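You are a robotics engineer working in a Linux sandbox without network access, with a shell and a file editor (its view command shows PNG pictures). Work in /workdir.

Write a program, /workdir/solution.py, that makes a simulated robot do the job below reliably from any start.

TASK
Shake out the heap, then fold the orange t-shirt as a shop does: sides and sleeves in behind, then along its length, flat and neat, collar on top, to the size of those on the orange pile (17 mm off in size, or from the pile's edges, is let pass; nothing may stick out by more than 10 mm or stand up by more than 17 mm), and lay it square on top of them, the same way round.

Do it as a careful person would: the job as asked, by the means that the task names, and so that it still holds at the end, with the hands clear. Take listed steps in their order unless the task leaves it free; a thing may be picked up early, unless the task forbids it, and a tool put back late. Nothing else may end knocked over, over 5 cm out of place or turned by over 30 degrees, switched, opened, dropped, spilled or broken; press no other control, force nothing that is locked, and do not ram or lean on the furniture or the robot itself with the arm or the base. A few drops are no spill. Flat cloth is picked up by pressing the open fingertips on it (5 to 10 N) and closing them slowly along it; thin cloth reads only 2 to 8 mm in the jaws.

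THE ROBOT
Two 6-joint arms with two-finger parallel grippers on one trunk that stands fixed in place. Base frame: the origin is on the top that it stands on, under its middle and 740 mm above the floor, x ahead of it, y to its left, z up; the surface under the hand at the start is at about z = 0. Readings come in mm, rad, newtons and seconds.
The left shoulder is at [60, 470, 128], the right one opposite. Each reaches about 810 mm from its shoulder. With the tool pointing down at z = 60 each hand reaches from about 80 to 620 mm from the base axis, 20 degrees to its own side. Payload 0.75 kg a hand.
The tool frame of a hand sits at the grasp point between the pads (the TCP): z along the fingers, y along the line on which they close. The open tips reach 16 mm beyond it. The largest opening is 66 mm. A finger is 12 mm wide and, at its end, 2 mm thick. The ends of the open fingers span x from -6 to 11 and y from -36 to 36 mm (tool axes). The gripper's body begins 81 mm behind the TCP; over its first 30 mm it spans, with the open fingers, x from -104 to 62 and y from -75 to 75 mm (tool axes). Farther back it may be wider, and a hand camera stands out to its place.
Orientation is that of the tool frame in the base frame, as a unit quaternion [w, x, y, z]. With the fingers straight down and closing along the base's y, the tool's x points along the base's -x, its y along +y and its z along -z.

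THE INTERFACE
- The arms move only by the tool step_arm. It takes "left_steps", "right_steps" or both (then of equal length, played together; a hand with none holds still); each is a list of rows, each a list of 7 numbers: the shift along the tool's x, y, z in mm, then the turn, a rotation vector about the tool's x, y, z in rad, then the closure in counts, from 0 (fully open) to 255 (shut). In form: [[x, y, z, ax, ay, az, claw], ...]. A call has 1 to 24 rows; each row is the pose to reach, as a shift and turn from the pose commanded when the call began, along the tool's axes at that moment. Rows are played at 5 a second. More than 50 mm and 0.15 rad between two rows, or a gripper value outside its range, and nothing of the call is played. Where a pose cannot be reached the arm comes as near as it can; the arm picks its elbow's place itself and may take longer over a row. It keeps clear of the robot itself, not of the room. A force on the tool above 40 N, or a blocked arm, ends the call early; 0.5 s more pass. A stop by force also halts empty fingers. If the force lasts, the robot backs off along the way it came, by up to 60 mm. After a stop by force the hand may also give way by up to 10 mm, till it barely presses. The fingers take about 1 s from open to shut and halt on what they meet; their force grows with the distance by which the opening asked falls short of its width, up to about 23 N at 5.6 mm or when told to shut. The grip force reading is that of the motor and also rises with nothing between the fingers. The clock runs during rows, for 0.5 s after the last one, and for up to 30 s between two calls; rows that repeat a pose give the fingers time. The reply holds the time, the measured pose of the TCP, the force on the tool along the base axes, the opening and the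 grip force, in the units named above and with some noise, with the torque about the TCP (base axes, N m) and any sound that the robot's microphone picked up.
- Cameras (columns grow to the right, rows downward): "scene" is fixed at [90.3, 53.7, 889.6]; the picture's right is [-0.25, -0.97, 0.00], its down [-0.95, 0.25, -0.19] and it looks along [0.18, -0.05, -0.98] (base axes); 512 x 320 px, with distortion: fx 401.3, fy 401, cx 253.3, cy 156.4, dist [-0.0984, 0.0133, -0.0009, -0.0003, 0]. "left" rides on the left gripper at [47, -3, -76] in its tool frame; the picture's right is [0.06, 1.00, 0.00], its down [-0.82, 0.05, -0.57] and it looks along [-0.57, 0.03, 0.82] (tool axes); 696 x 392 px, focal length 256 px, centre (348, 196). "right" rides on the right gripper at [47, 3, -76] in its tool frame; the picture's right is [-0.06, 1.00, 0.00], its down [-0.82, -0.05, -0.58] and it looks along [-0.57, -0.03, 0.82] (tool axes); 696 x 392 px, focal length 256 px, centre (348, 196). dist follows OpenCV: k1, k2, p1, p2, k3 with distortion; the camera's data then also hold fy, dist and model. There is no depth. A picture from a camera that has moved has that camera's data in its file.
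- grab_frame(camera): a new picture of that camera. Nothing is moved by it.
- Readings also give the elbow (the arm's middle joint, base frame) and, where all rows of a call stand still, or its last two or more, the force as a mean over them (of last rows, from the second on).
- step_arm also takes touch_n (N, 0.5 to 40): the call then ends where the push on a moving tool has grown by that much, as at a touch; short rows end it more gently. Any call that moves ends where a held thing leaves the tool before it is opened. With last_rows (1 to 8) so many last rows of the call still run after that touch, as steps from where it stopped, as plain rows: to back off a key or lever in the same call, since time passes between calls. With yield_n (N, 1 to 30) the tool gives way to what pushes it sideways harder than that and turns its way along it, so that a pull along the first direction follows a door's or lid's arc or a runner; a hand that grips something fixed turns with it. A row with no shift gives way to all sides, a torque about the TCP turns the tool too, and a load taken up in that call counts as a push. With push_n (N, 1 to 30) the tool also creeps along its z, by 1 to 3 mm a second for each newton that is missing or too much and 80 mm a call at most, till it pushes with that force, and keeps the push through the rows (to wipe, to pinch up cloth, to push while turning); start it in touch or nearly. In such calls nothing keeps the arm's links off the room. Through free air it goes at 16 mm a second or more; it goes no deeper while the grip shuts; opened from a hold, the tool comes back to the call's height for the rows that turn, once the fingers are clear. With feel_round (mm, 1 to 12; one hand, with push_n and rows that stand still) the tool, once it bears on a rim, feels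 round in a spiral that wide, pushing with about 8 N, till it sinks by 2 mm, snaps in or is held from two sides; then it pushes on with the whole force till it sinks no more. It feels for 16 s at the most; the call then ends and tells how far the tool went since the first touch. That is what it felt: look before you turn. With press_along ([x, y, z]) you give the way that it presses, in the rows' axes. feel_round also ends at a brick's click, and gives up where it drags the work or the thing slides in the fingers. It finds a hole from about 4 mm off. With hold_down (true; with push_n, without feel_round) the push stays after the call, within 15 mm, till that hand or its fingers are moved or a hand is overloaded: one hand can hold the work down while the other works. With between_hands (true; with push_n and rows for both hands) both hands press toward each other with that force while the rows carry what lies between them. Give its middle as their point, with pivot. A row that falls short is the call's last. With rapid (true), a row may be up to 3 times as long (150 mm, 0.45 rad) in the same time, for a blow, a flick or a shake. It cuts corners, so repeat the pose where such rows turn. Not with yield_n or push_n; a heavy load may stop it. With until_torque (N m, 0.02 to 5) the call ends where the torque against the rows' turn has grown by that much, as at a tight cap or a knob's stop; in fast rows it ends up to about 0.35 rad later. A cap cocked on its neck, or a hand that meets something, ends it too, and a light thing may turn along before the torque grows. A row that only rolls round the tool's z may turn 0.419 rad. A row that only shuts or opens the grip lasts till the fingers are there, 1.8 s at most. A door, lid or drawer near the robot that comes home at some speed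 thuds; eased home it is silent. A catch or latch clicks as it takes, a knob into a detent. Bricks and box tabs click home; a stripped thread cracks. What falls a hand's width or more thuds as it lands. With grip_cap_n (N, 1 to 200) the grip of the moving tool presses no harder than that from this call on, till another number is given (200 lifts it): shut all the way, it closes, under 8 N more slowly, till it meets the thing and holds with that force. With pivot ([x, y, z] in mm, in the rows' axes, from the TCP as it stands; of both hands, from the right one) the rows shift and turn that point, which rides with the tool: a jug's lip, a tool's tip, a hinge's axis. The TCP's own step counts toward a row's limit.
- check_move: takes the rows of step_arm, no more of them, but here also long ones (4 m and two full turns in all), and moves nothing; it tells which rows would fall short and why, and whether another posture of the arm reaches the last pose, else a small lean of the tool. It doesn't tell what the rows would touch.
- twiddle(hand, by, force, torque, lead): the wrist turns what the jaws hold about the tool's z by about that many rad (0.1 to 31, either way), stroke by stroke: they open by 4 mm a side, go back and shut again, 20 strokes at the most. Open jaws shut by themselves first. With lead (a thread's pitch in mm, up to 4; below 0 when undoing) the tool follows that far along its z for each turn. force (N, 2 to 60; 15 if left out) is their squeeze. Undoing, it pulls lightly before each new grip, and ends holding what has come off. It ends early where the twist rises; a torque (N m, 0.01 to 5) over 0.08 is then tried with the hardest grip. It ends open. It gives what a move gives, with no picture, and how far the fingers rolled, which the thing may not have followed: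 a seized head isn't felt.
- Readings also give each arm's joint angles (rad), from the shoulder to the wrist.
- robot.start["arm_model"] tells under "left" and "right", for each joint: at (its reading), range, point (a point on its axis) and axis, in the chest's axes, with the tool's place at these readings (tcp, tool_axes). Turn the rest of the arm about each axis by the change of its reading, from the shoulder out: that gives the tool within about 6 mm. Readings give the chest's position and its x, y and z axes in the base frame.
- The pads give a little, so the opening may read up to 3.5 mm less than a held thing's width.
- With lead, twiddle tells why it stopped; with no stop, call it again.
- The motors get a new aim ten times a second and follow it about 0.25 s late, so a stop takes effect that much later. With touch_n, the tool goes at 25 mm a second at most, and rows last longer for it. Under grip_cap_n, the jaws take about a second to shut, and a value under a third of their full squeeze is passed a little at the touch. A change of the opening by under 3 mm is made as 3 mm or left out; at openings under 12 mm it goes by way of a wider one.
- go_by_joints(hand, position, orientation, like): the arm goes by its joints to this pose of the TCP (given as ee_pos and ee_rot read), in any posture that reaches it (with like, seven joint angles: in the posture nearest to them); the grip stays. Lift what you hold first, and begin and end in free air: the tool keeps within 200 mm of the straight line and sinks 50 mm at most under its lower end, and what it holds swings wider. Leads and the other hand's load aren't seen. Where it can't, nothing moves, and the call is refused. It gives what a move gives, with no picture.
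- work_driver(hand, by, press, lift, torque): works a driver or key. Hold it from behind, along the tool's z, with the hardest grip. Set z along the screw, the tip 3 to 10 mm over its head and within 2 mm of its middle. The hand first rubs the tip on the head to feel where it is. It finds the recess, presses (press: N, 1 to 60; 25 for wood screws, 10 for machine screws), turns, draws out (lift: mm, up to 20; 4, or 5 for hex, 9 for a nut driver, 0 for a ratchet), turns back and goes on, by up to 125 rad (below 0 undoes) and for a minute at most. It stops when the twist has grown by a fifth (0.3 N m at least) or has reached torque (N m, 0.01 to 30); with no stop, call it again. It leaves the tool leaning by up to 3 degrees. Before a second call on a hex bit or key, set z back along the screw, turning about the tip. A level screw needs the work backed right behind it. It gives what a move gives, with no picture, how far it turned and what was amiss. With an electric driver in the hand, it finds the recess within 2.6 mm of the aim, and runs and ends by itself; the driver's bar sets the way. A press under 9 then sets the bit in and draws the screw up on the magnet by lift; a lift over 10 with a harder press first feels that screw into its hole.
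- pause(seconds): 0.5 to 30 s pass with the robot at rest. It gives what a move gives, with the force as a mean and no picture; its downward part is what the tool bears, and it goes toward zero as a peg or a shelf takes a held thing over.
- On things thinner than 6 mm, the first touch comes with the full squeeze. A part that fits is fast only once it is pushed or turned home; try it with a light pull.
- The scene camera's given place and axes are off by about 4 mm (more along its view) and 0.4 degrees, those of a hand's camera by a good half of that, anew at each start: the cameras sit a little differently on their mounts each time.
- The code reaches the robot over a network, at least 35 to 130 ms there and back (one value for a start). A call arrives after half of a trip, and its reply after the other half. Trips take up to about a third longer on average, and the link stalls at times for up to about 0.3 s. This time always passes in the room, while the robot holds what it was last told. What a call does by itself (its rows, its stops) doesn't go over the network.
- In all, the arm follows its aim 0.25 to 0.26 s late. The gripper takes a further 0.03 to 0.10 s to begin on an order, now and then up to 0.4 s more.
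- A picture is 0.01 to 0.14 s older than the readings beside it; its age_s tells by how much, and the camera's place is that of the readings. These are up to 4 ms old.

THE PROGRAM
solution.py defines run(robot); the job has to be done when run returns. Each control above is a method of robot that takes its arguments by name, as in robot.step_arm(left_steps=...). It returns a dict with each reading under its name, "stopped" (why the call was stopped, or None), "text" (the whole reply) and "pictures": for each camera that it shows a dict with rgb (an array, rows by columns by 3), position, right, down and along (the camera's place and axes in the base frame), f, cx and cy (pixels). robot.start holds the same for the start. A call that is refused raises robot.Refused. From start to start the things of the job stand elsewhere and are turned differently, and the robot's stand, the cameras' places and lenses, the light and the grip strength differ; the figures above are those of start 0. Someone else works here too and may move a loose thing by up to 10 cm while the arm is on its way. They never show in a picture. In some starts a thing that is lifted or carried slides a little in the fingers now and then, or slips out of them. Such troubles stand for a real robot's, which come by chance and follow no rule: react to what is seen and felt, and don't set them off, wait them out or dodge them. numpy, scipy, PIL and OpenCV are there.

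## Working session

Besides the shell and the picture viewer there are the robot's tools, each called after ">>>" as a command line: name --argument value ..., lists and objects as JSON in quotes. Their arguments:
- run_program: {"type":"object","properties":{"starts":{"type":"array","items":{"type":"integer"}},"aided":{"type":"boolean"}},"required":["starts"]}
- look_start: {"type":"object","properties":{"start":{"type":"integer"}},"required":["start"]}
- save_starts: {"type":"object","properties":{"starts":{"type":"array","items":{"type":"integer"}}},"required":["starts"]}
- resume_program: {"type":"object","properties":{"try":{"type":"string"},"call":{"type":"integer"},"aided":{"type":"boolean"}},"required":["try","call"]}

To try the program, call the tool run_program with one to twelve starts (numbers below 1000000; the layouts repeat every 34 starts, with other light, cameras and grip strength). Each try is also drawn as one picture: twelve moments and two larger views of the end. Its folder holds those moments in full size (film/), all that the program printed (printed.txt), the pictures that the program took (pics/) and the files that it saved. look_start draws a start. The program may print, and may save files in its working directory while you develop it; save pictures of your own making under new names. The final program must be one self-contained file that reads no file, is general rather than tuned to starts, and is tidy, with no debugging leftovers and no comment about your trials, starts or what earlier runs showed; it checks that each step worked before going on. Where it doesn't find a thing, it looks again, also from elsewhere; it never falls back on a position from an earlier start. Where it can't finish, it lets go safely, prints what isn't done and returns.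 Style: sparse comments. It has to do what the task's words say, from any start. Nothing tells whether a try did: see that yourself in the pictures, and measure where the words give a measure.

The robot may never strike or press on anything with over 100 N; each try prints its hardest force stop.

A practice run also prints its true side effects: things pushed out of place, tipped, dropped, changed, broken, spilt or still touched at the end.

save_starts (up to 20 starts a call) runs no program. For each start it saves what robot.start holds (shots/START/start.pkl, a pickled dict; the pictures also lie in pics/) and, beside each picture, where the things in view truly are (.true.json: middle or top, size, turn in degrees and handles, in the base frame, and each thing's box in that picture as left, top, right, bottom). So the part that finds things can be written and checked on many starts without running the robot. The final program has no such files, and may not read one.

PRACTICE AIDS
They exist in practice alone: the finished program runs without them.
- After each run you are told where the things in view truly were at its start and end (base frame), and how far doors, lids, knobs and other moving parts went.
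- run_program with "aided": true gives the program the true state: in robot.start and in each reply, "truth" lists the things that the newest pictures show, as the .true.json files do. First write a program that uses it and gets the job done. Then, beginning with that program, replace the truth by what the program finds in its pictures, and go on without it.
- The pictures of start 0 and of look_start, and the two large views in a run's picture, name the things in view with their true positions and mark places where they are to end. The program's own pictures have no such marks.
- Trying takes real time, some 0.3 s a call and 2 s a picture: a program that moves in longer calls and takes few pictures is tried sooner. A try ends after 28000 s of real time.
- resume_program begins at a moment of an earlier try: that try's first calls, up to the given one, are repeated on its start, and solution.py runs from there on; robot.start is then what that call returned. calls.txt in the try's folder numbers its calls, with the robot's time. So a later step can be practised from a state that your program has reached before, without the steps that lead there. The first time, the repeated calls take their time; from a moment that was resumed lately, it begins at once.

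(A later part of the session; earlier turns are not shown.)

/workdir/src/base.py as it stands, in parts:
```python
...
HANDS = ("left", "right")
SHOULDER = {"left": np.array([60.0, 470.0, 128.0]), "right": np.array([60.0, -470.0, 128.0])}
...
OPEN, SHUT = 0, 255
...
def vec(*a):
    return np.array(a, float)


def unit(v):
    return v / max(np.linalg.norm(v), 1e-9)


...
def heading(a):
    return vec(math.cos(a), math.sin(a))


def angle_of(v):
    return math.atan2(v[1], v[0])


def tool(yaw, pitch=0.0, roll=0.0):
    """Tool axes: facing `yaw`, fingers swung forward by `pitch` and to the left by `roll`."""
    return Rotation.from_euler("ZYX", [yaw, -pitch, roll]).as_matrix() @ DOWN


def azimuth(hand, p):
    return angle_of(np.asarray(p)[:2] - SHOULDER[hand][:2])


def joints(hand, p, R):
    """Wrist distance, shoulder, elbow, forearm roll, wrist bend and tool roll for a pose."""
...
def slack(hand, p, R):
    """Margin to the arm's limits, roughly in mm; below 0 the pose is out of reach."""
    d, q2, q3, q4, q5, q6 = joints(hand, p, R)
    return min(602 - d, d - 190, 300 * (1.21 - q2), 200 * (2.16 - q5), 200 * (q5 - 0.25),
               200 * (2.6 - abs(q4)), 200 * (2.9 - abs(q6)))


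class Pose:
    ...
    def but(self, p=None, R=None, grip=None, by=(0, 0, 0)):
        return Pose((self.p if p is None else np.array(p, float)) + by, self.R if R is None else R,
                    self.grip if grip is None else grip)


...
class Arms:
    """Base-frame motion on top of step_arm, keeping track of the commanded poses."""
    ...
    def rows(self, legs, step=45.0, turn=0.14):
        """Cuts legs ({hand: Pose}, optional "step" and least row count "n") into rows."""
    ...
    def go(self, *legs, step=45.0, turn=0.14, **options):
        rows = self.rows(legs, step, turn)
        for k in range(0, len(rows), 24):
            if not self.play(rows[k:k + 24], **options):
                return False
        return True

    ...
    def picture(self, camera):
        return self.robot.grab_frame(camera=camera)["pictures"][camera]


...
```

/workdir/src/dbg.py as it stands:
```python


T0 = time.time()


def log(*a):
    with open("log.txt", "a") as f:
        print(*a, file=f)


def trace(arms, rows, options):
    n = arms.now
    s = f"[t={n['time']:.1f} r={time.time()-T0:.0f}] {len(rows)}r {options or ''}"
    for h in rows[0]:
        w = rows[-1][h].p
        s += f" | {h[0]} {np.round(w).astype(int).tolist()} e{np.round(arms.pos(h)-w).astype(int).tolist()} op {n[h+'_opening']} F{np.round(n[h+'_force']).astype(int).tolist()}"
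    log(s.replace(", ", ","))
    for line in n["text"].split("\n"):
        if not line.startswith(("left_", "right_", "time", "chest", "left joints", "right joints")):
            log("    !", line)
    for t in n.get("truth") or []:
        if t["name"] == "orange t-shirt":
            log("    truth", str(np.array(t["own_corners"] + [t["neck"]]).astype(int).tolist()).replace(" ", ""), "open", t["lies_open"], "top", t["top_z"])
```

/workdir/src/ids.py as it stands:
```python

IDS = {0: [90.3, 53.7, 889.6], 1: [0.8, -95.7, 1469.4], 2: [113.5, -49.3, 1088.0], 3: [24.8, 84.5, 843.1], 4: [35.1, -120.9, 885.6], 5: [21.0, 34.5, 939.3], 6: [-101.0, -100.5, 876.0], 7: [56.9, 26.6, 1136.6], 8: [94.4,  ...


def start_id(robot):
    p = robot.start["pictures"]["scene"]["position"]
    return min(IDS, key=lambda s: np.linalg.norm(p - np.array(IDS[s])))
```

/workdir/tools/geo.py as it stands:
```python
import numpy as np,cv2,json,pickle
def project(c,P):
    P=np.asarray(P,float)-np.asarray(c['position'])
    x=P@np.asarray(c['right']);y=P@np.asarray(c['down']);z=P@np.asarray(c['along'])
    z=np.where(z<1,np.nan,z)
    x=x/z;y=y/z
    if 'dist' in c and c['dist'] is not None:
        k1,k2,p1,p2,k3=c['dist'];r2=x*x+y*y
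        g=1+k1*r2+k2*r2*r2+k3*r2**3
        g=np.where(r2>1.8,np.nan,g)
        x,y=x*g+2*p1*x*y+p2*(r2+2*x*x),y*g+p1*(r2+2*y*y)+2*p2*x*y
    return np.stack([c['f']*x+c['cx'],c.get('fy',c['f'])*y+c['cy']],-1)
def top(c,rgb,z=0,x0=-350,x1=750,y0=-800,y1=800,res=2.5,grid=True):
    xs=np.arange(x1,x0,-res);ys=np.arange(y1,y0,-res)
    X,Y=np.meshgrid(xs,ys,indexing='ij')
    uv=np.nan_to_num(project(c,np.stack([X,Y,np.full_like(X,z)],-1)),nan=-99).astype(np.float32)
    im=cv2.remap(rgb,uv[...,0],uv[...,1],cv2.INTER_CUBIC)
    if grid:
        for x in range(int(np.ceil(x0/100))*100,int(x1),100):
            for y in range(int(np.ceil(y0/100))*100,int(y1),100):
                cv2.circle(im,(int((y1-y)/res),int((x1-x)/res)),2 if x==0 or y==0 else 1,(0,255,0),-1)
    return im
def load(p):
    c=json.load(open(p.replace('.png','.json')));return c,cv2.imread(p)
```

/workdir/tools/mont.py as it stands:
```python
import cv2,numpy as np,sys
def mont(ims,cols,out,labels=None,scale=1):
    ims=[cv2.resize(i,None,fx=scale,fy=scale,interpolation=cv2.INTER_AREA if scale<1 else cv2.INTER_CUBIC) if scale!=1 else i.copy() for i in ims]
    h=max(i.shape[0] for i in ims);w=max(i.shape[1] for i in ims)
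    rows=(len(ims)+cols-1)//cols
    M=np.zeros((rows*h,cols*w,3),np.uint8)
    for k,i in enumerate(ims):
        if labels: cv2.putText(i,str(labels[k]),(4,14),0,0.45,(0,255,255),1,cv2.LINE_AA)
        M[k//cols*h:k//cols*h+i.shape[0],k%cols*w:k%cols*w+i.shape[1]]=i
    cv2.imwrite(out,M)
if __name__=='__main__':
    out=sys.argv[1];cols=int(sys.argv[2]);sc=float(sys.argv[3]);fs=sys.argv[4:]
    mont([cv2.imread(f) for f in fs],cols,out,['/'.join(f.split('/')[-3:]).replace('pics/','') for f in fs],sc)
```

View /workdir/view/a.png

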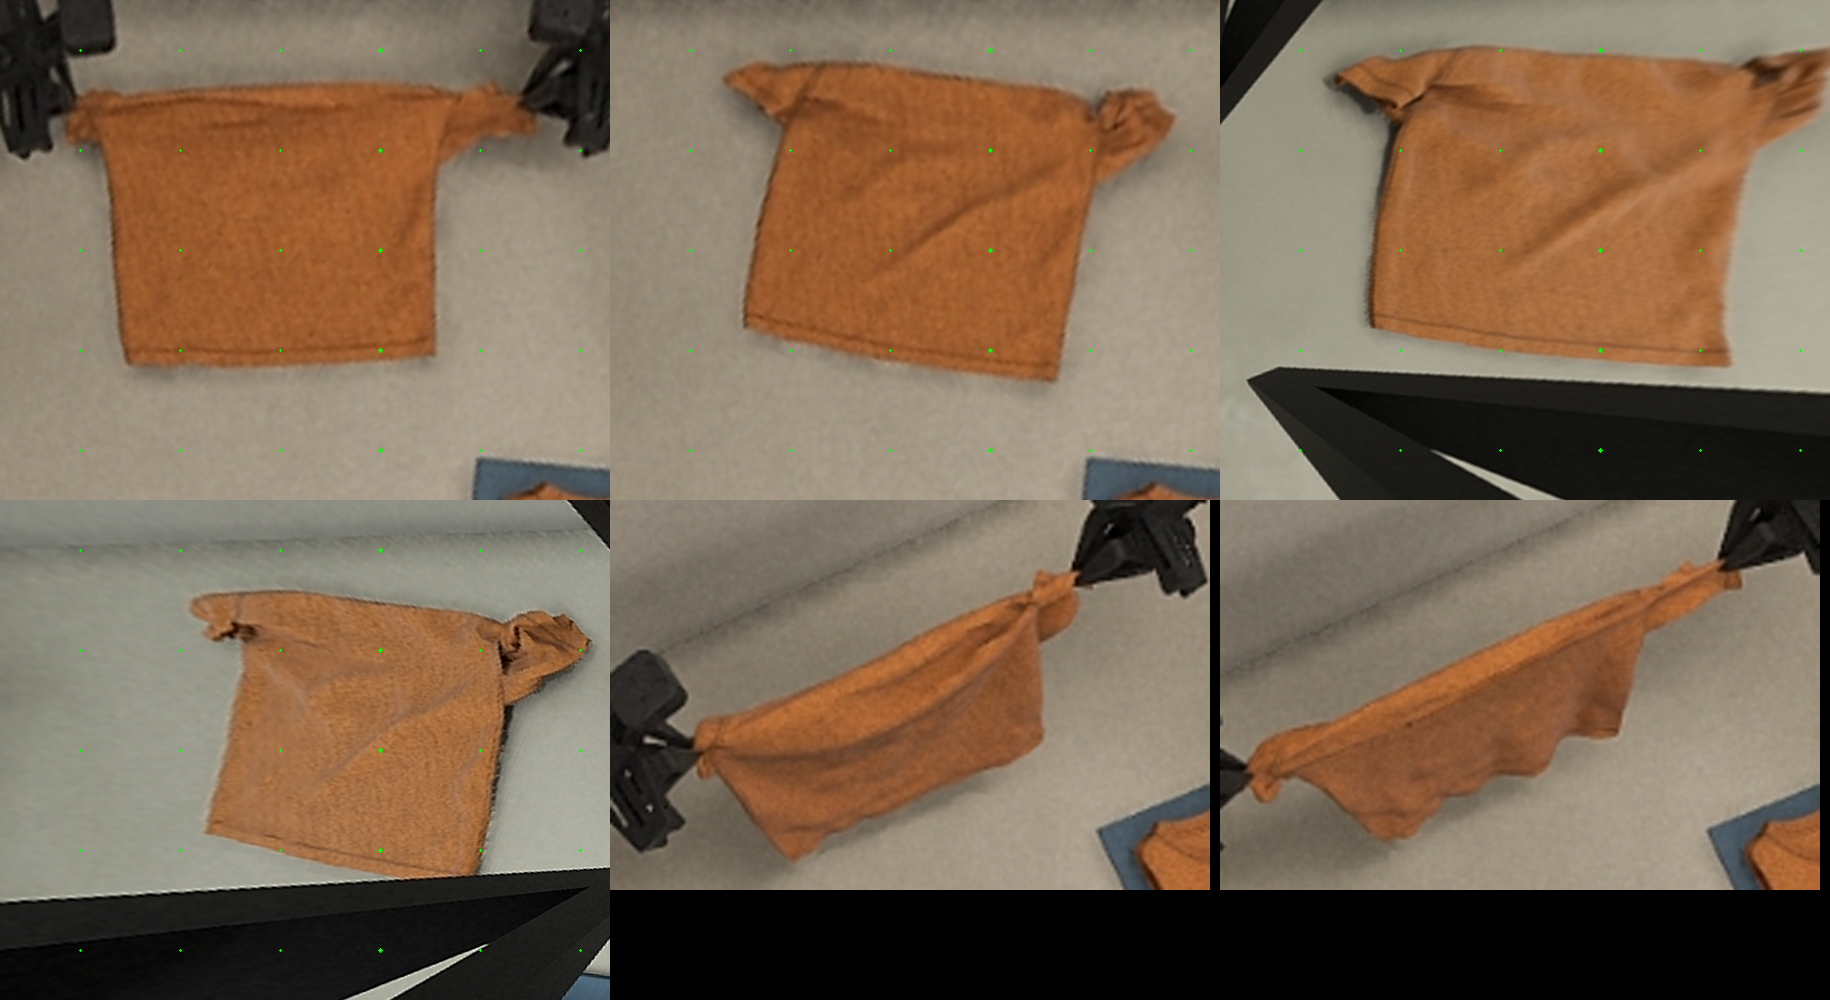

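View /workdir/view/b.png

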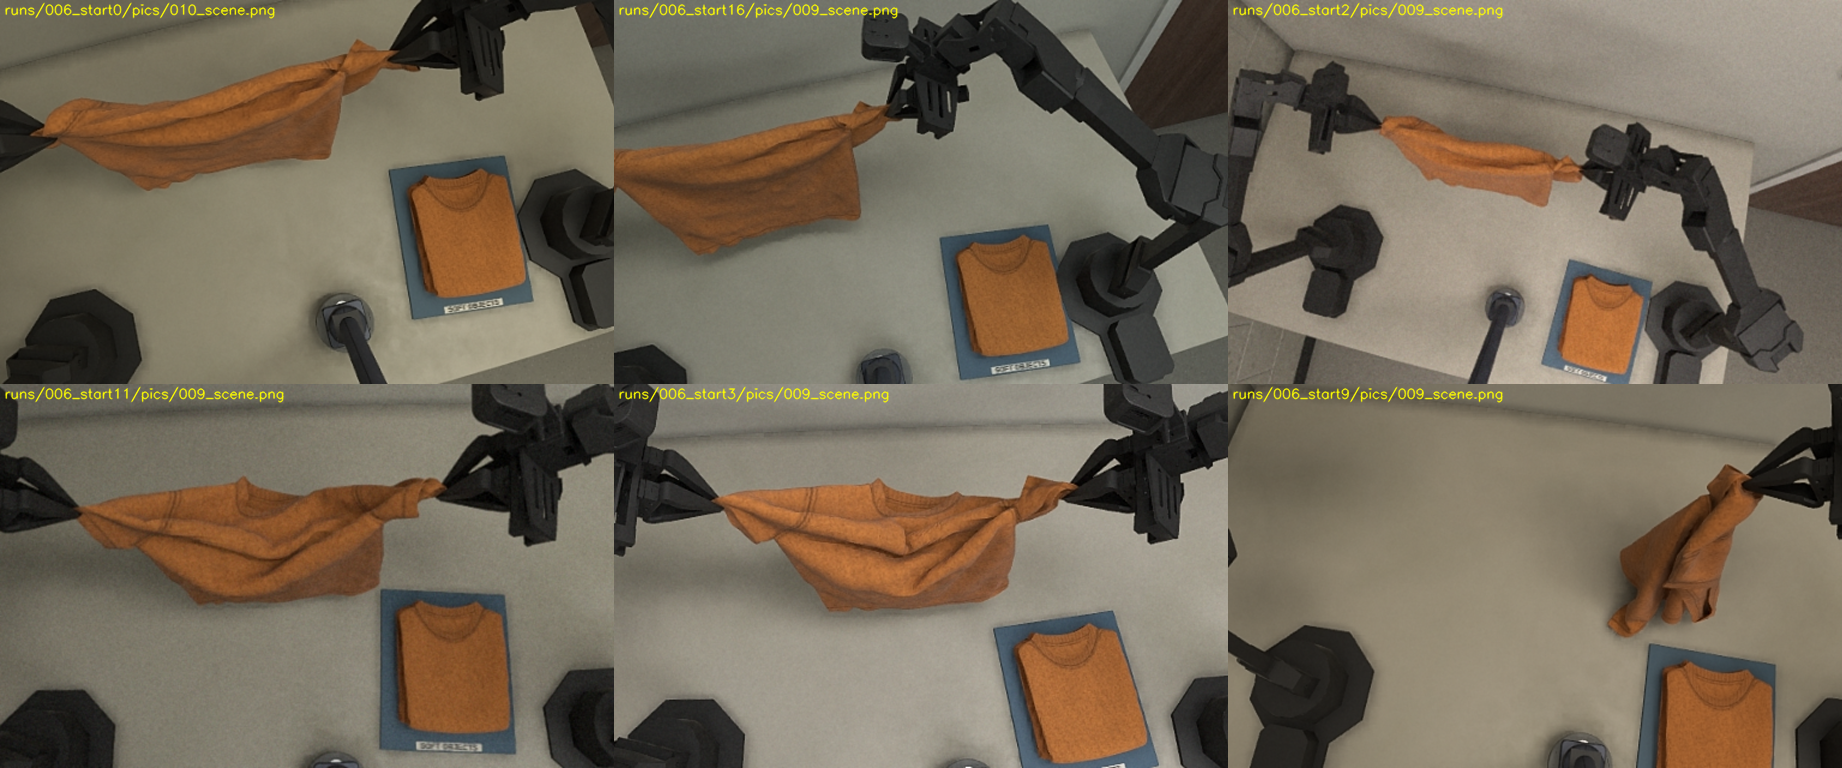

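```bash
cd /workdir && for s in 11 3; do sed -n '14,60p' runs/006_start$s/log.txt | cut -c1-130 | paste - - | sed 's/  */ /g' | cut -c1-220| head -9; echo; done; python3 - <<'E'
import sys,glob;sys.path.insert(0,'tools')
import cv2
from mont import mont
fs=[f for s in (11,3) for f in sorted(glob.glob(f'runs/006_start{s}/pics/*.png'))[3:7]]
mont([cv2.imread(f)[:260,150:550] for f in fs],4,'view/a.png',[f[-13:] for f in fs],1.15)
E
ls runs/006_start3/film
```

```text
 truth [[298,225,87],[303,-70,102],[308,-128,397],[307,308,394],[347,85,290]] open 0.18 top 417.0	[t=14.1 r=222] 1r | l [300,340,420] e[3,1,-2] op 2.7 F[6,-2,6] | r [300,-160,420] e[2,3,-2] op 3.4 F[6,7,6]
 truth [[301,227,106],[303,-65,116],[307,-143,398],[307,323,395],[326,88,308]] open 0.15 top 418.0	[t=14.8 r=237] 1r | l [300,355,420] e[2,0,-1] op 2.9 F[2,-3,1] | r [300,-175,420] e[2,4,-3] op 3.6 F[5,8,6]
 truth [[301,230,122],[299,-59,126],[306,-157,397],[306,335,397],[320,90,326]] open 0.14 top 422.0	[t=15.6 r=253] 1r | l [300,370,420] e[1,-2,-1] op 2.9 F[3,-6,2] | r [300,-190,420] e[0,6,-4] op 3.4 F[6,11,6]
 truth [[299,240,128],[299,-46,122],[305,-171,396],[304,347,399],[315,93,335]] open 0.13 top 420.0	[t=17.1 r=314] 1r | l [300,385,420] e[-1,3,-1] op 0.0 F[1,1,0] | r [300,-205,420] e[1,0,-3] op 3.4 F[-3,-2,-6]
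 ! stopped in row 1 (left hand): the held thing left the tool; the commanded pose is now the measured one	 truth [[313,-33,5],[231,-213,65],[306,-192,398],[355,-22,6],[310,-180,148]] open 0.15 top 410.0
[t=17.9 r=327] 1r | l [300,400,420] e[2,-1,1] op 0.0 F[4,0,4] | r [300,-220,420] e[6,5,-4] op 3.4 F[6,5,5]	 truth [[313,-32,5],[234,-225,64],[310,-202,396],[355,-22,6],[311,-184,146]] open 0.15 top 408.0
[t=20.9 r=398] 8r {'rapid': True} | l [300,395,470] e[-1,2,3] op 0.0 F[-4,-1,-8] | r [300,-215,470] e[-1,2,0] op 3.4 F[-6,-4,-10]	 truth [[305,-77,2],[226,-205,118],[304,-200,451],[359,-107,6],[317,-198,203]] open 0.13 t
[t=22.5 r=437] 19r | l [530,395,35] e[-393,2,426] op 0.0 F[1,0,-2] | r [530,-215,35] e[-401,5,421] op 3.4 F[2,4,7]	 ! left hand out of reach, approached as far as the arm can: row 4 (row 4: the arm can't take that pose f
 truth [[294,-82,4],[97,-195,96],[138,-198,436],[331,-115,15],[210,-186,200]] open 0.16 top 447.0	[t=24.8 r=486] 15r | l [330,480,250] e[-198,-83,250] op 40.0 F[-2,2,-10] | r [330,-400,250] e[-205,170,286] op 40.5 F[-2,-

 truth [[298,221,113],[303,-75,131],[303,-131,399],[304,308,420],[332,88,304]] open 0.17 top 427.0	[t=15.4 r=257] 1r | l [300,340,420] e[1,2,0] op 3.2 F[1,-2,0] | r [300,-160,420] e[1,3,-3] op 3.6 F[6,8,6]
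 truth [[297,219,125],[304,-73,141],[303,-146,399],[303,321,420],[329,88,324]] open 0.16 top 427.0	[t=16.2 r=272] 1r | l [300,355,420] e[0,2,1] op 3.2 F[1,-4,0] | r [300,-175,420] e[0,4,-3] op 3.6 F[5,9,6]
 truth [[295,222,141],[294,-66,147],[302,-160,399],[302,334,420],[326,88,344]] open 0.15 top 430.0	[t=17.0 r=285] 1r | l [300,370,420] e[-2,-1,2] op 3.2 F[-1,-9,-4] | r [300,-190,420] e[-2,7,-3] op 3.2 F[6,14,6]
 truth [[293,223,152],[288,-60,155],[300,-173,399],[300,343,419],[319,88,355]] open 0.15 top 431.0	[t=18.4 r=326] 1r | l [300,385,420] e[-2,4,0] op 0.0 F[0,-1,-2] | r [300,-205,420] e[1,0,-2] op 3.2 F[-4,-2,-6]
 ! stopped in row 1 (left hand): the held thing left the tool; the commanded pose is now the measured one	 truth [[319,-130,9],[220,-221,101],[303,-195,400],[365,-106,8],[299,-247,175]] open 0.13 top 421.0
[t=19.2 r=341] 1r | l [300,400,420] e[1,0,1] op 0.0 F[3,0,3] | r [300,-220,420] e[6,5,-5] op 3.2 F[6,4,6]	 truth [[319,-130,9],[281,-255,94],[308,-206,398],[365,-106,8],[303,-254,172]] open 0.12 top 419.0
[t=21.1 r=391] 20r | l [530,395,35] e[-391,0,420] op 0.0 F[1,0,-4] | r [530,-215,35] e[-399,5,416] op 3.2 F[2,1,-7]	 ! left hand out of reach, approached as far as the arm can: row 5 (row 5: the arm can't take that pose 
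 truth [[298,-191,9],[68,-202,132],[135,-198,437],[287,-132,18],[157,-239,210]] open 0.17 top 458.0	[t=23.3 r=451] 15r | l [330,480,250] e[-197,-85,259] op 40.0 F[0,1,-12] | r [330,-400,250] e[-206,169,287] op 40.4 F[-2,
 ! left hand out of reach, approached as far as the arm can: row 5 (row 5: joint 5 at its end (1 is at the shoulder); short by 	 truth [[296,-190,2],[104,-231,51],[88,-256,52],[287,-128,10],[153,-251,63]] open 0.25 top 1

00_0s.png
01_9s.png
02_9s.png
03_12s.png
04_18s.png
05_18s.png
06_19s.png
07_19s.png
08_21s.png
09_23s.png
10_23s.png
11_24s.png
```

View /workdir/view/a.png

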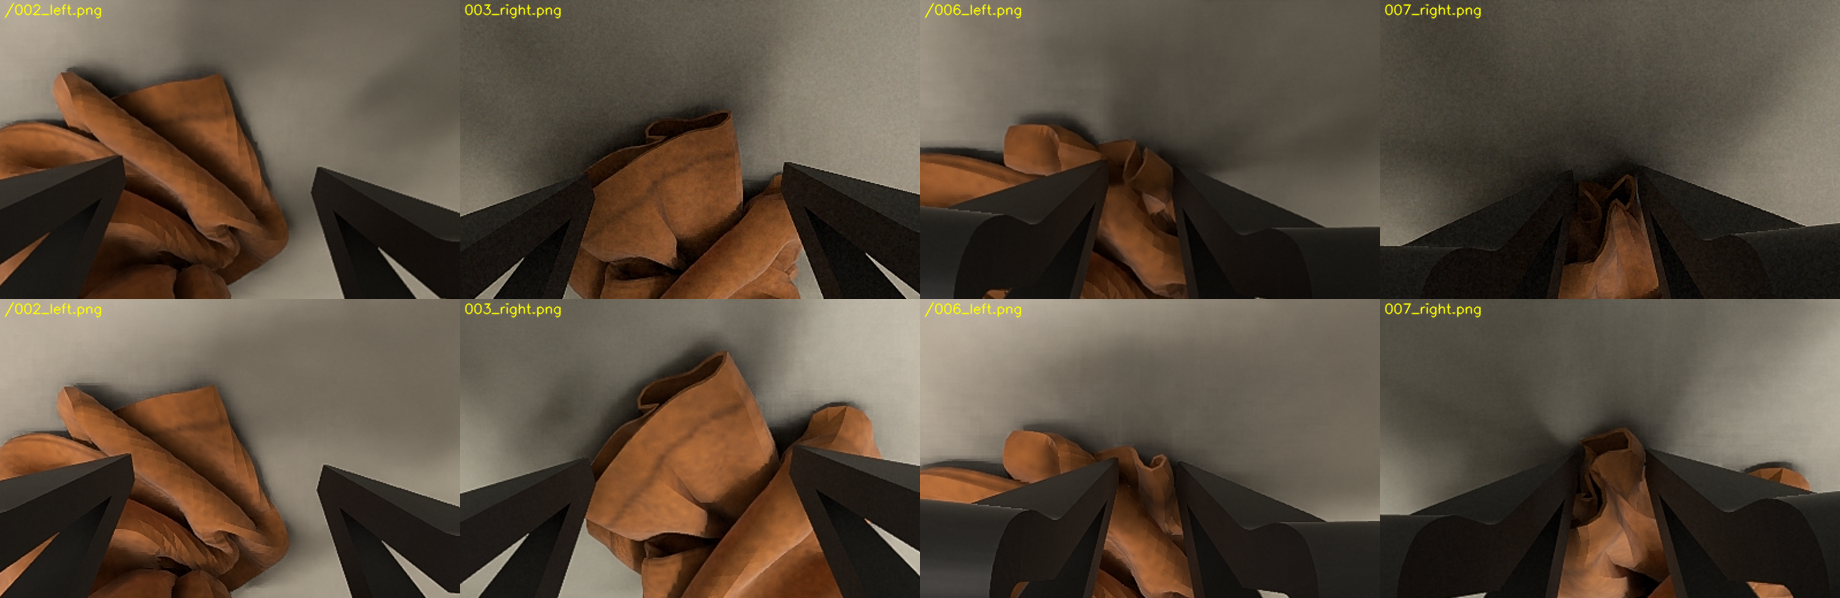

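View /workdir/runs/006_start3/film.png

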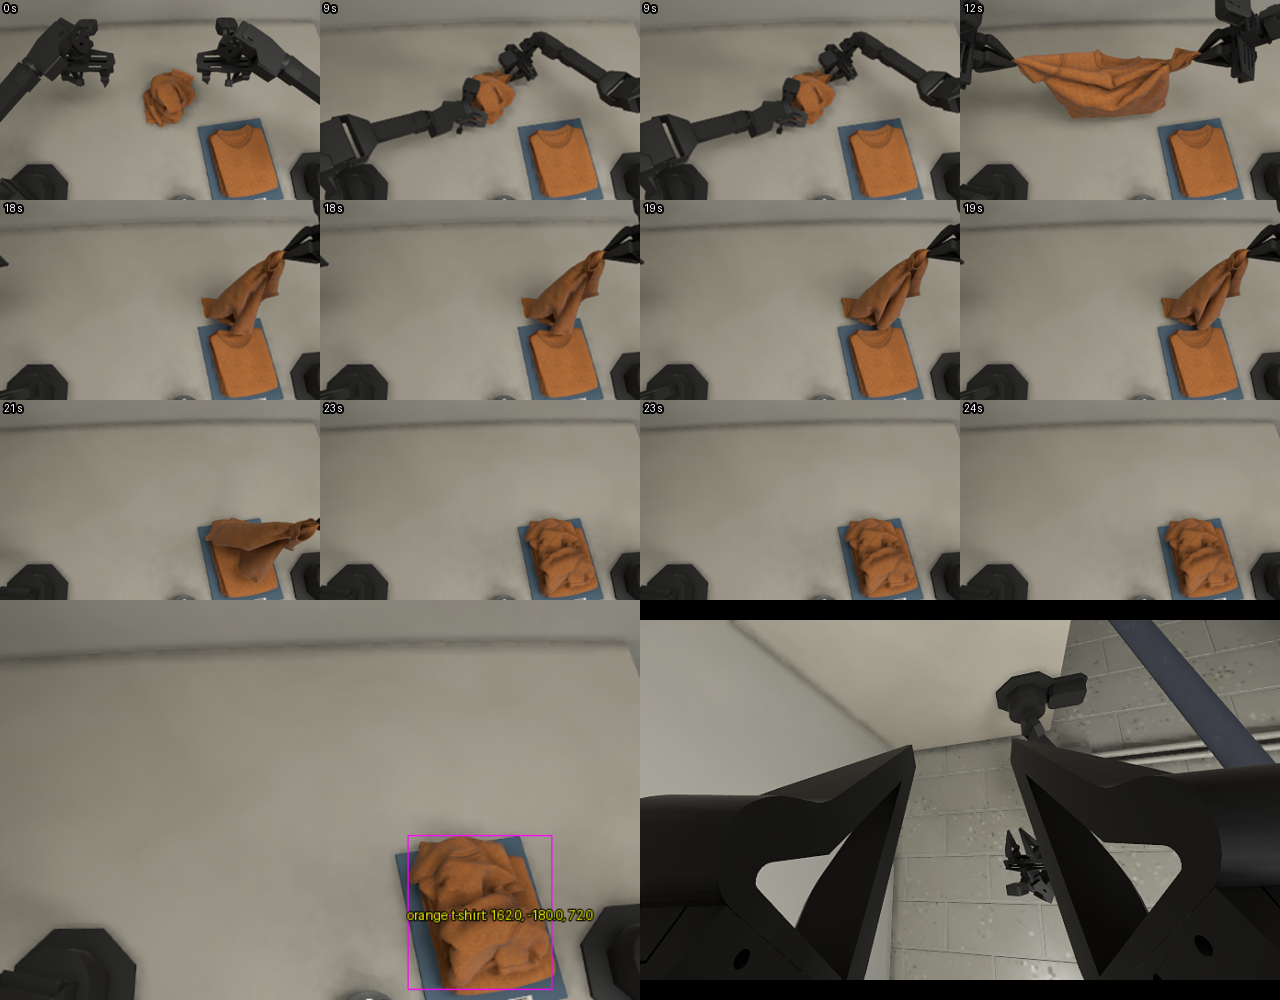

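```bash
cd /workdir && cat >> src/dbg.py <<'E'
    import json
    rec = {k: v for k, v in n.items() if k not in ("pictures", "text")}
    rec["cmd"] = {h: [arms.cmd[h].p.tolist(), arms.cmd[h].R.tolist(), arms.cmd[h].grip] for h in HANDS}
    rec["moved"] = list(rows[0])
    with open("data.jsonl", "a") as f:
        f.write(json.dumps(rec, default=lambda o: np.asarray(o).tolist()) + "\n")
E
cat > src/exp3.py <<'E'


def look_at(hand, target, dist, yaw, lean):
    R = tool(yaw, lean - 0.607)
    along = R @ vec(-0.57, 0, 0.82)
    return Pose(np.array(target) - dist * along - R @ vec(47, 0, -76), R, OPEN)


def path_ok(A, h, P):
    return all(slack(h, r[h].p, r[h].R) > 8 for r in A.rows([{h: P}]))


def run(robot):
    A = Arms(robot)
    T = robot.start["truth"]
    c = np.array(T[3]["centre"])
    park = {"left": Pose((330, 520, 250), tool(0), OPEN), "right": Pose((330, -480, 250), tool(0), OPEN)}
    A.go(park)
    A.picture("scene")
    for h in HANDS:
        az = azimuth(h, c)
        for dy, lean, d in ((0, 0.5, 400), (0, 0.9, 400), (0, 1.1, 450), (0.7, 0.6, 380), (0.7, 0.95, 420), (-0.7, 0.6, 380), (-0.7, 0.95, 420), (-1.4, 0.6, 380), (1.4, 0.6, 380), (0, 0.25, 360), (0, 0.7, 330)):
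            yaw = az + dy
            P = look_at(h, c + vec(*((60 + 90 * lean) * heading(yaw)), 0), d + 50 * lean, yaw, lean)
            if P.p[0] > 130 and P.p[2] > 160 and path_ok(A, h, P):
                A.go({h: P})
                A.picture(h)
        A.go({h: park[h]})
    spots = {"right": [((400, -300), 1.0, 0), ((300, -400), 0.3, 0), ((420, -90), 0.8, 0.5), ((420, -90), 1.6, 0.7), ((420, -130), 0, 0)],
             "left": [((330, 450), 0, 0), ((400, -70), -1.2, 0.7), ((450, 420), -1.5, 0.5)]}
    for h in HANDS:
        for xy, yaw, pitch in spots[h]:
            P = Pose((*xy, 160), tool(yaw, pitch), 100)
            if not path_ok(A, h, P):
                continue
            A.go({h: P}, {h: P.but(p=(*xy, 40))})
            for z in (12, 4, -4):
                A.go({h: P.but(p=(*xy, z)), "n": 2})
            A.picture("scene")
            A.picture(h)
            A.go({h: P})
        A.go({h: park[h]})
E
cat src/base.py src/dbg.py src/ids.py src/exp3.py > solution.py; python3 tools/fake.py 7 22 32 15
```

```text
7 103 []
22 103 []
32 98 []
15 96 []
```

>>> run_program --starts '[7,22]' --aided true

```text
start 7: the program ran to its end; ended at 103 s after 90 calls; force stops 7, the hardest at 54 N; side effects: none; picture: runs/007_start7/film.png
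truly, at the start (base frame, mm): orange t-shirt middle [65.0, -168.0, 32.0], its own corners (two of the hem, then the upper outer ends) [[143.0, -151.0, 1.0], [72.0, -170.0, 1.0], [0.0, -77.0, 1.0], [131.0, -235.0, 1.0]], the middle of its top edge [-22.0, -158.0, 5.0], 21% lying open; folded orange t-shirt middle [315.0, 154.0, 39.0], turned 83.0 degrees; folded orange t-shirt middle [305.0, 157.0, 18.0], turned 81.0 degrees; shirt board middle [317.0, 149.0, 4.0], turned 82.0 degrees
truly, at the end (base frame, mm): orange t-shirt middle [65.0, -168.0, 32.0], its own corners (two of the hem, then the upper outer ends) [[143.0, -151.0, 1.0], [72.0, -170.0, 1.0], [0.0, -77.0, 1.0], [131.0, -235.0, 1.0]], the middle of its top edge [-22.0, -158.0, 5.0], 21% lying open; folded orange t-shirt middle [315.0, 154.0, 39.0], turned 83.0 degrees; folded orange t-shirt middle [305.0, 157.0, 18.0], turned 81.0 degrees; shirt board middle [317.0, 149.0, 4.0], turned 82.0 degrees

start 22: the program ran to its end; ended at 105 s after 90 calls; force stops 7, the hardest at 52 N; side effects: none; picture: runs/007_start22/film.png
truly, at the start (base frame, mm): orange t-shirt middle [110.0, -161.0, 32.0], its own corners (two of the hem, then the upper outer ends) [[186.0, -184.0, 1.0], [115.0, -166.0, 1.0], [99.0, -50.0, 1.0], [135.0, -252.0, 1.0]], the middle of its top edge [39.0, -110.0, 5.0], 21% lying open; folded orange t-shirt middle [331.0, 136.0, 39.0], turned 77.0 degrees; folded orange t-shirt middle [322.0, 137.0, 18.0], turned 74.0 degrees; shirt board middle [333.0, 131.0, 4.0], turned 76.0 degrees
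truly, at the end (base frame, mm): orange t-shirt middle [110.0, -161.0, 32.0], its own corners (two of the hem, then the upper outer ends) [[186.0, -184.0, 1.0], [115.0, -166.0, 1.0], [99.0, -50.0, 1.0], [135.0, -252.0, 1.0]], the middle of its top edge [39.0, -110.0, 5.0], 21% lying open; folded orange t-shirt middle [331.0, 136.0, 39.0], turned 77.0 degrees; folded orange t-shirt middle [322.0, 137.0, 18.0], turned 74.0 degrees
```

>>> run_program --starts '[32,15]' --aided true

```text
start 32: the program ran to its end; ended at 104 s after 86 calls; force stops 6, the hardest at 63 N; side effects: none; picture: runs/008_start32/film.png
truly, at the start (base frame, mm): orange t-shirt middle [81.0, -203.0, 32.0], its own corners (two of the hem, then the upper outer ends) [[161.0, -197.0, 1.0], [88.0, -206.0, 1.0], [29.0, -105.0, 1.0], [139.0, -279.0, 1.0]], the middle of its top edge [-4.0, -183.0, 5.0], 21% lying open; folded orange t-shirt middle [351.0, 156.0, 39.0], turned 65.0 degrees; folded orange t-shirt middle [342.0, 152.0, 18.0], turned 63.0 degrees; shirt board middle [352.0, 151.0, 4.0], turned 64.0 degrees
truly, at the end (base frame, mm): orange t-shirt middle [81.0, -203.0, 32.0], its own corners (two of the hem, then the upper outer ends) [[161.0, -197.0, 1.0], [88.0, -206.0, 1.0], [29.0, -105.0, 1.0], [139.0, -279.0, 1.0]], the middle of its top edge [-4.0, -183.0, 5.0], 21% lying open; folded orange t-shirt middle [351.0, 156.0, 39.0], turned 65.0 degrees; folded orange t-shirt middle [342.0, 152.0, 18.0], turned 63.0 degrees; shirt board middle [352.0, 151.0, 4.0], turned 64.0 degrees

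start 15: the program ran to its end; ended at 99 s after 84 calls; force stops 7, the hardest at 55 N; side effects: none; picture: runs/008_start15/film.png
truly, at the start (base frame, mm): orange t-shirt middle [56.0, -200.0, 32.0], its own corners (two of the hem, then the upper outer ends) [[135.0, -210.0, 1.0], [62.0, -204.0, 1.0], [27.0, -93.0, 1.0], [96.0, -286.0, 1.0]], the middle of its top edge [-22.0, -161.0, 5.0], 21% lying open; folded orange t-shirt middle [252.0, 191.0, 39.0], turned 107.0 degrees; folded orange t-shirt middle [242.0, 180.0, 18.0], turned 104.0 degrees; shirt board middle [256.0, 187.0, 4.0], turned 106.0 degrees
truly, at the end (base frame, mm): orange t-shirt middle [56.0, -200.0, 32.0], its own corners (two of the hem, then the upper outer ends) [[135.0, -210.0, 1.0], [62.0, -204.0, 1.0], [27.0, -93.0, 1.0], [96.0, -286.0, 1.0]], the middle of its top edge [-22.0, -161.0, 5.0], 21% lying open; folded orange t-shirt middle [252.0, 191.0, 39.0], turned 107.0 degrees; folded orange t-shirt middle [242.0, 180.0, 18.0], turned 104.0 degrees; shirt board middle [256.0, 187.0, 4.0], turned 106.0 degrees
```

```bash
cd /workdir; ls -ld --time-style=full-iso runs/00[78]*/log.txt; grep -v truth runs/007_start7/log.txt | tail -44 | cut -c1-100
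```

```text
-rw-r--r-- 1 agent agent 12325 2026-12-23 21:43:57.108859496 +0000 runs/007_start22/log.txt
-rw-r--r-- 1 agent agent 12281 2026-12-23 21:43:50.533480503 +0000 runs/007_start7/log.txt
-rw-r--r-- 1 agent agent 11783 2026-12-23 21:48:26.715025724 +0000 runs/008_start15/log.txt
-rw-r--r-- 1 agent agent 11851 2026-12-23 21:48:35.589076901 +0000 runs/008_start32/log.txt
[t=73.8 r=152] 2r  | r [300,-400,12] e[2,3,6] op 40.0 F[0,1,7]
    ! stops so far: 3, the hardest at 54 N
[t=75.0 r=154] 2r  | r [300,-400,4] e[2,3,14] op 39.8 F[-2,0,8]
    ! stops so far: 4, the hardest at 54 N
    ! stopped in row 2 (right hand): the force on the tool passed its limit at 45 N (the readings ar
[t=76.1 r=157] 2r  | r [300,-400,-4] e[2,3,22] op 39.8 F[-1,0,7]
    ! stops so far: 5, the hardest at 54 N
    ! stopped in row 2 (right hand): the force on the tool passed its limit at 50 N (the readings ar
[t=77.6 r=161] 4r  | r [300,-400,160] e[-1,-1,-10] op 40.0 F[1,0,-4]
    ! stops so far: 5, the hardest at 54 N
[t=80.4 r=166] 11r  | r [420,-90,40] e[4,0,3] op 40.0 F[1,3,3]
    ! stops so far: 5, the hardest at 54 N
[t=81.4 r=167] 2r  | r [420,-90,12] e[4,1,11] op 39.8 F[-8,-9,21]
    ! stops so far: 5, the hardest at 54 N
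[t=82.4 r=169] 2r  | r [420,-90,4] e[5,2,19] op 39.8 F[-12,-14,26]
    ! stops so far: 5, the hardest at 54 N
[t=83.6 r=171] 2r  | r [420,-90,-4] e[6,3,28] op 40.0 F[-2,-3,3]
    ! stops so far: 6, the hardest at 54 N
    ! stopped in row 2 (right hand): the force on the tool passed its limit at 51 N (the readings ar
[t=85.2 r=176] 4r  | r [420,-90,160] e[0,-1,-19] op 40.0 F[0,0,-5]
    ! stops so far: 6, the hardest at 54 N
[t=87.6 r=180] 9r  | r [420,-90,40] e[0,3,10] op 40.0 F[2,1,2]
    ! stops so far: 6, the hardest at 54 N
[t=88.5 r=182] 2r  | r [420,-90,12] e[2,3,21] op 41.4 F[-5,-10,18]
    ! stops so far: 6, the hardest at 54 N
[t=89.5 r=184] 2r  | r [420,-90,4] e[3,4,29] op 41.9 F[-8,-16,27]
    ! stops so far: 6, the hardest at 54 N
[t=90.8 r=187] 2r  | r [420,-90,-4] e[3,4,38] op 40.3 F[-1,-2,2]
    ! stops so far: 7, the hardest at 54 N
    ! stopped in row 2 (right hand): the force on the tool passed its limit at 42 N (the readings ar
[t=92.3 r=192] 3r  | r [420,-90,160] e[0,-2,-17] op 40.0 F[0,-1,-5]
    ! stops so far: 7, the hardest at 54 N
[t=96.1 r=198] 16r  | r [420,-130,40] e[2,3,10] op 40.0 F[2,2,3]
    ! stops so far: 7, the hardest at 54 N
[t=97.1 r=201] 2r  | r [420,-130,12] e[2,4,10] op 40.0 F[-1,2,7]
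    ! stops so far: 7, the hardest at 54 N
[t=98.1 r=202] 2r  | r [420,-130,4] e[2,4,17] op 38.9 F[-1,0,18]
    ! stops so far: 7, the hardest at 54 N
[t=99.0 r=204] 2r  | r [420,-130,-4] e[3,4,25] op 38.2 F[-6,-4,27]
    ! stops so far: 7, the hardest at 54 N
[t=100.6 r=209] 4r  | r [420,-130,160] e[2,-1,-17] op 40.0 F[0,-1,-4]
    ! stops so far: 7, the hardest at 54 N
[t=103.0 r=213] 9r  | r [330,-480,250] e[3,1,-2] op 66.1 F[7,-1,2]
    ! stops so far: 7, the hardest at 54 N
```

```bash
cd /workdir && cat > tools/kp.py <<'E'
import sys,json,glob,numpy as np
sys.path.insert(0,'/workdir/src')
from base import *
def chain(h,p,R):
    w=p-200*R[:,2];s=SHOULDER[h];d,q2,q3,q4,q5,q6=joints(h,p,R)
    az=angle_of(w-s);a=vec(*heading(az),0);n=vec(-a[1],a[0],0)
    up=math.pi/2-q2-0.196;e=s+306*(a*math.cos(up)+vec(0,0,math.sin(up)));f=unit(w-e)
    ax=[vec(0,0,1),n,n,f,unit(np.cross(f,R[:,2])),R[:,2]];pt=[s,s,e,w,w,w]
    J=np.array([np.r_[np.cross(x,p-c),x] for x,c in zip(ax,pt)]).T
    return J,np.array([az,q2,q3,q4,q5,q6])
if __name__=='__main__':
  for d in sorted(glob.glob('/workdir/runs/00[78]*')):
    for h in HANDS:
        X=[];Y=[];ok=True
        for l in open(d+'/data.jsonl'):
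            r=json.loads(l)
            if r['stopped'] or any('out of reach' in k for k in r): break
            p=np.array(r[h+'_ee_pos']);w,x,y,z=r[h+'_ee_rot'];R=Rotation.from_quat([x,y,z,w]).as_matrix()
            pc,Rc=np.array(r['cmd'][h][0]),np.array(r['cmd'][h][1])
            if h not in r['moved']:continue
            J,q=chain(h,p,R)
            dq=np.linalg.solve(J,np.r_[p-pc,Rotation.from_matrix(R@Rc.T).as_rotvec()])
            tau=J.T@np.r_[r[h+'_force'],np.array(r[h+'_wrist_torque'])*1000]/1000
            X.append(dq);Y.append(tau)
        X=np.array(X);Y=np.array(Y)
        print(d[-11:],h,len(X))
        for j in range(6):
            k,b=np.polyfit(X[:,j],Y[:,j],1)
            print('   j',j+1,'K %.1f b %.2f res %.2f'%(k,b,np.std(Y[:,j]-k*X[:,j]-b)),'|tau| med %.2f'%np.median(abs(Y[:,j])),'|dq| med %.4f'%np.median(abs(X[:,j])),end=';')
            if j%2:print()
E
python3 tools/kp.py; grep -v "truth\|so far" runs/007_start7/log.txt | sed -n 18,36p | cut -c1-200;  grep "stopped" runs/007_start7/log.txt | head -1
```

```text
007_start22 left 14
   j 1 K -12.8 b -0.12 res 0.18 |tau| med 0.18 |dq| med 0.0052;   j 2 K -15.9 b 0.18 res 0.60 |tau| med 0.53 |dq| med 0.0114;
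   j 3 K 117.0 b -0.21 res 1.52 |tau| med 2.36 |dq| med 0.0108;   j 4 K 0.9 b -0.03 res 0.15 |tau| med 0.11 |dq| med 0.0102;
   j 5 K -78.8 b 0.28 res 1.04 |tau| med 1.27 |dq| med 0.0076;   j 6 K -0.4 b -0.02 res 0.02 |tau| med 0.02 |dq| med 0.0079;
007_start22 right 6
   j 1 K 89.8 b -0.44 res 0.55 |tau| med 0.28 |dq| med 0.0041;   j 2 K -29.9 b 1.10 res 0.84 |tau| med 0.91 |dq| med 0.0056;
   j 3 K 142.5 b 1.73 res 1.88 |tau| med 2.74 |dq| med 0.0077;   j 4 K 4.6 b 0.03 res 0.07 |tau| med 0.08 |dq| med 0.0063;
   j 5 K -52.2 b 1.20 res 1.45 |tau| med 1.87 |dq| med 0.0087;   j 6 K 1.7 b 0.02 res 0.02 |tau| med 0.03 |dq| med 0.0081;
/007_start7 left 14
   j 1 K 1.9 b -0.00 res 0.25 |tau| med 0.17 |dq| med 0.0050;   j 2 K -10.6 b 0.07 res 0.48 |tau| med 0.39 |dq| med 0.0140;
   j 3 K 143.3 b -0.25 res 0.96 |tau| med 2.21 |dq| med 0.0103;   j 4 K -0.1 b 0.00 res 0.17 |tau| med 0.08 |dq| med 0.0133;
   j 5 K -87.3 b 0.22 res 0.84 |tau| med 1.18 |dq| med 0.0078;   j 6 K -0.7 b -0.01 res 0.03 |tau| med 0.02 |dq| med 0.0097;
/007_start7 right 6
   j 1 K 117.1 b -0.25 res 0.25 |tau| med 0.25 |dq| med 0.0031;   j 2 K -39.8 b 0.95 res 0.86 |tau| med 1.02 |dq| med 0.0132;
   j 3 K 150.3 b -0.00 res 1.22 |tau| med 3.05 |dq| med 0.0158;   j 4 K 2.7 b 0.12 res 0.13 |tau| med 0.11 |dq| med 0.0110;
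   j 5 K -155.2 b 1.04 res 1.10 |tau| med 1.92 |dq| med 0.0029;   j 6 K 1.3 b -0.00 res 0.01 |tau| med 0.02 |dq| med 0.0051;
008_start15 left 13
   j 1 K 0.8 b 0.12 res 0.17 |tau| med 0.09 |dq| med 0.0093;   j 2 K -2.5 b 0.07 res 0.38 |tau| med 0.36 |dq| med 0.0140;
   j 3 K 136.1 b -0.35 res 0.62 |tau| med 1.75 |dq| med 0.0087;   j 4 K -0.5 b 0.04 res 0.12 |tau| med 0.03 |dq| med 0.0136;
   j 5 K -79.9 b 0.15 res 0.65 |tau| med 0.72 |dq| med 0.0037;   j 6 K -0.7 b -0.02 res 0.02 |tau| med 0.01 |dq| med 0.0110;
008_start15 right 4
   j 1 K 69.8 b -0.43 res 0.05 |tau| med 0.00 |dq| med 0.0055;   j 2 K -17.2 b 0.68 res 0.69 |tau| med 0.23 |dq| med 0.0193;
   j 3 K 127.2 b 0.20 res 0.51 |tau| med 2.08 |dq| med 0.0175;   j 4 K 3.2 b 0.02 res 0.08 |tau| med 0.07 |dq| med 0.0129;
   j 5 K -99.2 b 0.44 res 0.54 |tau| med 1.10 |dq| med 0.0104;   j 6 K -0.9 b 0.03 res 0.02 |tau| med 0.03 |dq| med 0.0069;
008_start32 left 14
   j 1 K -17.1 b -0.18 res 0.20 |tau| med 0.10 |dq| med 0.0050;   j 2 K -13.1 b 0.17 res 0.54 |tau| med 0.43 |dq| med 0.0094;
   j 3 K 145.4 b 0.35 res 1.38 |tau| med 2.10 |dq| med 0.0100;   j 4 K -0.1 b -0.03 res 0.08 |tau| med 0.07 |dq| med 0.0112;
   j 5 K -84.0 b 0.35 res 1.06 |tau| med 1.14 |dq| med 0.0066;   j 6 K 0.5 b 0.00 res 0.02 |tau| med 0.02 |dq| med 0.0086;
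008_start32 right 4
   j 1 K 25.0 b -0.20 res 0.26 |tau| med 0.11 |dq| med 0.0007;   j 2 K -14.1 b 0.59 res 0.37 |tau| med 0.30 |dq| med 0.0070;
   j 3 K 143.9 b 0.85 res 0.71 |tau| med 2.11 |dq| med 0.0102;   j 4 K 14.3 b -0.03 res 0.08 |tau| med 0.06 |dq| med 0.0066;
   j 5 K -116.8 b 1.00 res 0.85 |tau| med 1.32 |dq| med 0.0072;   j 6 K 0.8 b 0.02 res 0.02 |tau| med 0.03 |dq| med 0.0031;
[t=38.9 r=85] 6r  | l [330,450,40] e[3,1,7] op 39.8 F[0,1,3]
[t=39.9 r=86] 2r  | l [330,450,12] e[4,1,5] op 39.8 F[1,0,3]
[t=41.2 r=88] 2r  | l [330,450,4] e[4,1,13] op 39.8 F[1,1,7]
    ! stopped in row 2 (left hand): the force on the tool passed its limit at 43 N (the readings are from after the stop); the commanded pose is now the measured one
[t=42.3 r=90] 2r  | l [330,450,-4] e[4,1,21] op 39.6 F[-3,0,4]
    ! stopped in row 2 (left hand): the force on the tool passed its limit at 54 N (the readings are from after the stop); the commanded pose is now the measured one
[t=43.9 r=95] 4r  | l [330,450,160] e[-2,0,-10] op 39.8 F[0,-1,-4]
[t=47.5 r=101] 15r  | l [400,-70,40] e[-2,0,-1] op 39.8 F[1,-2,2]
[t=48.5 r=104] 2r  | l [400,-70,12] e[-1,-1,5] op 39.4 F[-3,4,10]
[t=49.5 r=105] 2r  | l [400,-70,4] e[0,-3,13] op 39.2 F[-5,6,14]
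[t=50.5 r=107] 2r  | l [400,-70,-4] e[1,-4,21] op 39.1 F[-8,12,18]
[t=52.1 r=112] 4r  | l [400,-70,160] e[-3,1,-35] op 39.8 F[-1,0,-4]
[t=55.5 r=117] 14r  | l [450,420,40] e[1,-2,5] op 39.8 F[1,1,2]
[t=56.5 r=118] 2r  | l [450,420,12] e[2,-1,4] op 39.8 F[2,-1,4]
[t=57.5 r=120] 2r  | l [450,420,4] e[2,-1,9] op 40.3 F[-2,4,16]
[t=58.5 r=122] 2r  | l [450,420,-4] e[3,-1,17] op 41.6 F[-9,5,29]
[t=60.0 r=126] 4r  | l [450,420,160] e[-2,-2,-14] op 39.8 F[0,-1,-3]
[t=63.0 r=131] 12r  | l [330,520,250] e[2,-3,-8] op 65.7 F[1,-1,-4]
[t=65.8 r=136] 11r  | r [400,-300,40] e[1,2,8] op 40.0 F[1,1,3]
    ! stopped in row 2 (left hand): the force on the tool passed its limit at 43 N (the readings are from after the stop); the commanded pose is now the measured one
```

```bash
cd /workdir && python3 - <<'E'
import sys,glob;sys.path.insert(0,'tools')
from geo import *;from mont import mont
fs=[f for f in sorted(glob.glob('runs/007_start7/pics/*.png')) if '000_' not in f and 'scene' not in f][:16]
ims=[]
for f in fs:
    c,im=load(f)
    a=np.radians(82);R=np.array([[np.cos(a),-np.sin(a)],[np.sin(a),np.cos(a)]])
    P=np.array([[115,140],[115,-140],[-115,-140],[-115,140]])@R.T+[317,149]
    uv=project(c,np.c_[P,[8]*4])
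    cv2.polylines(im,[np.nan_to_num(uv).astype(np.int32)],True,(0,255,0),1)
    ims.append(im)
mont(ims,4,'view/a.png',[f[-13:] for f in fs],0.65)
E
```

```text
(no output)
```

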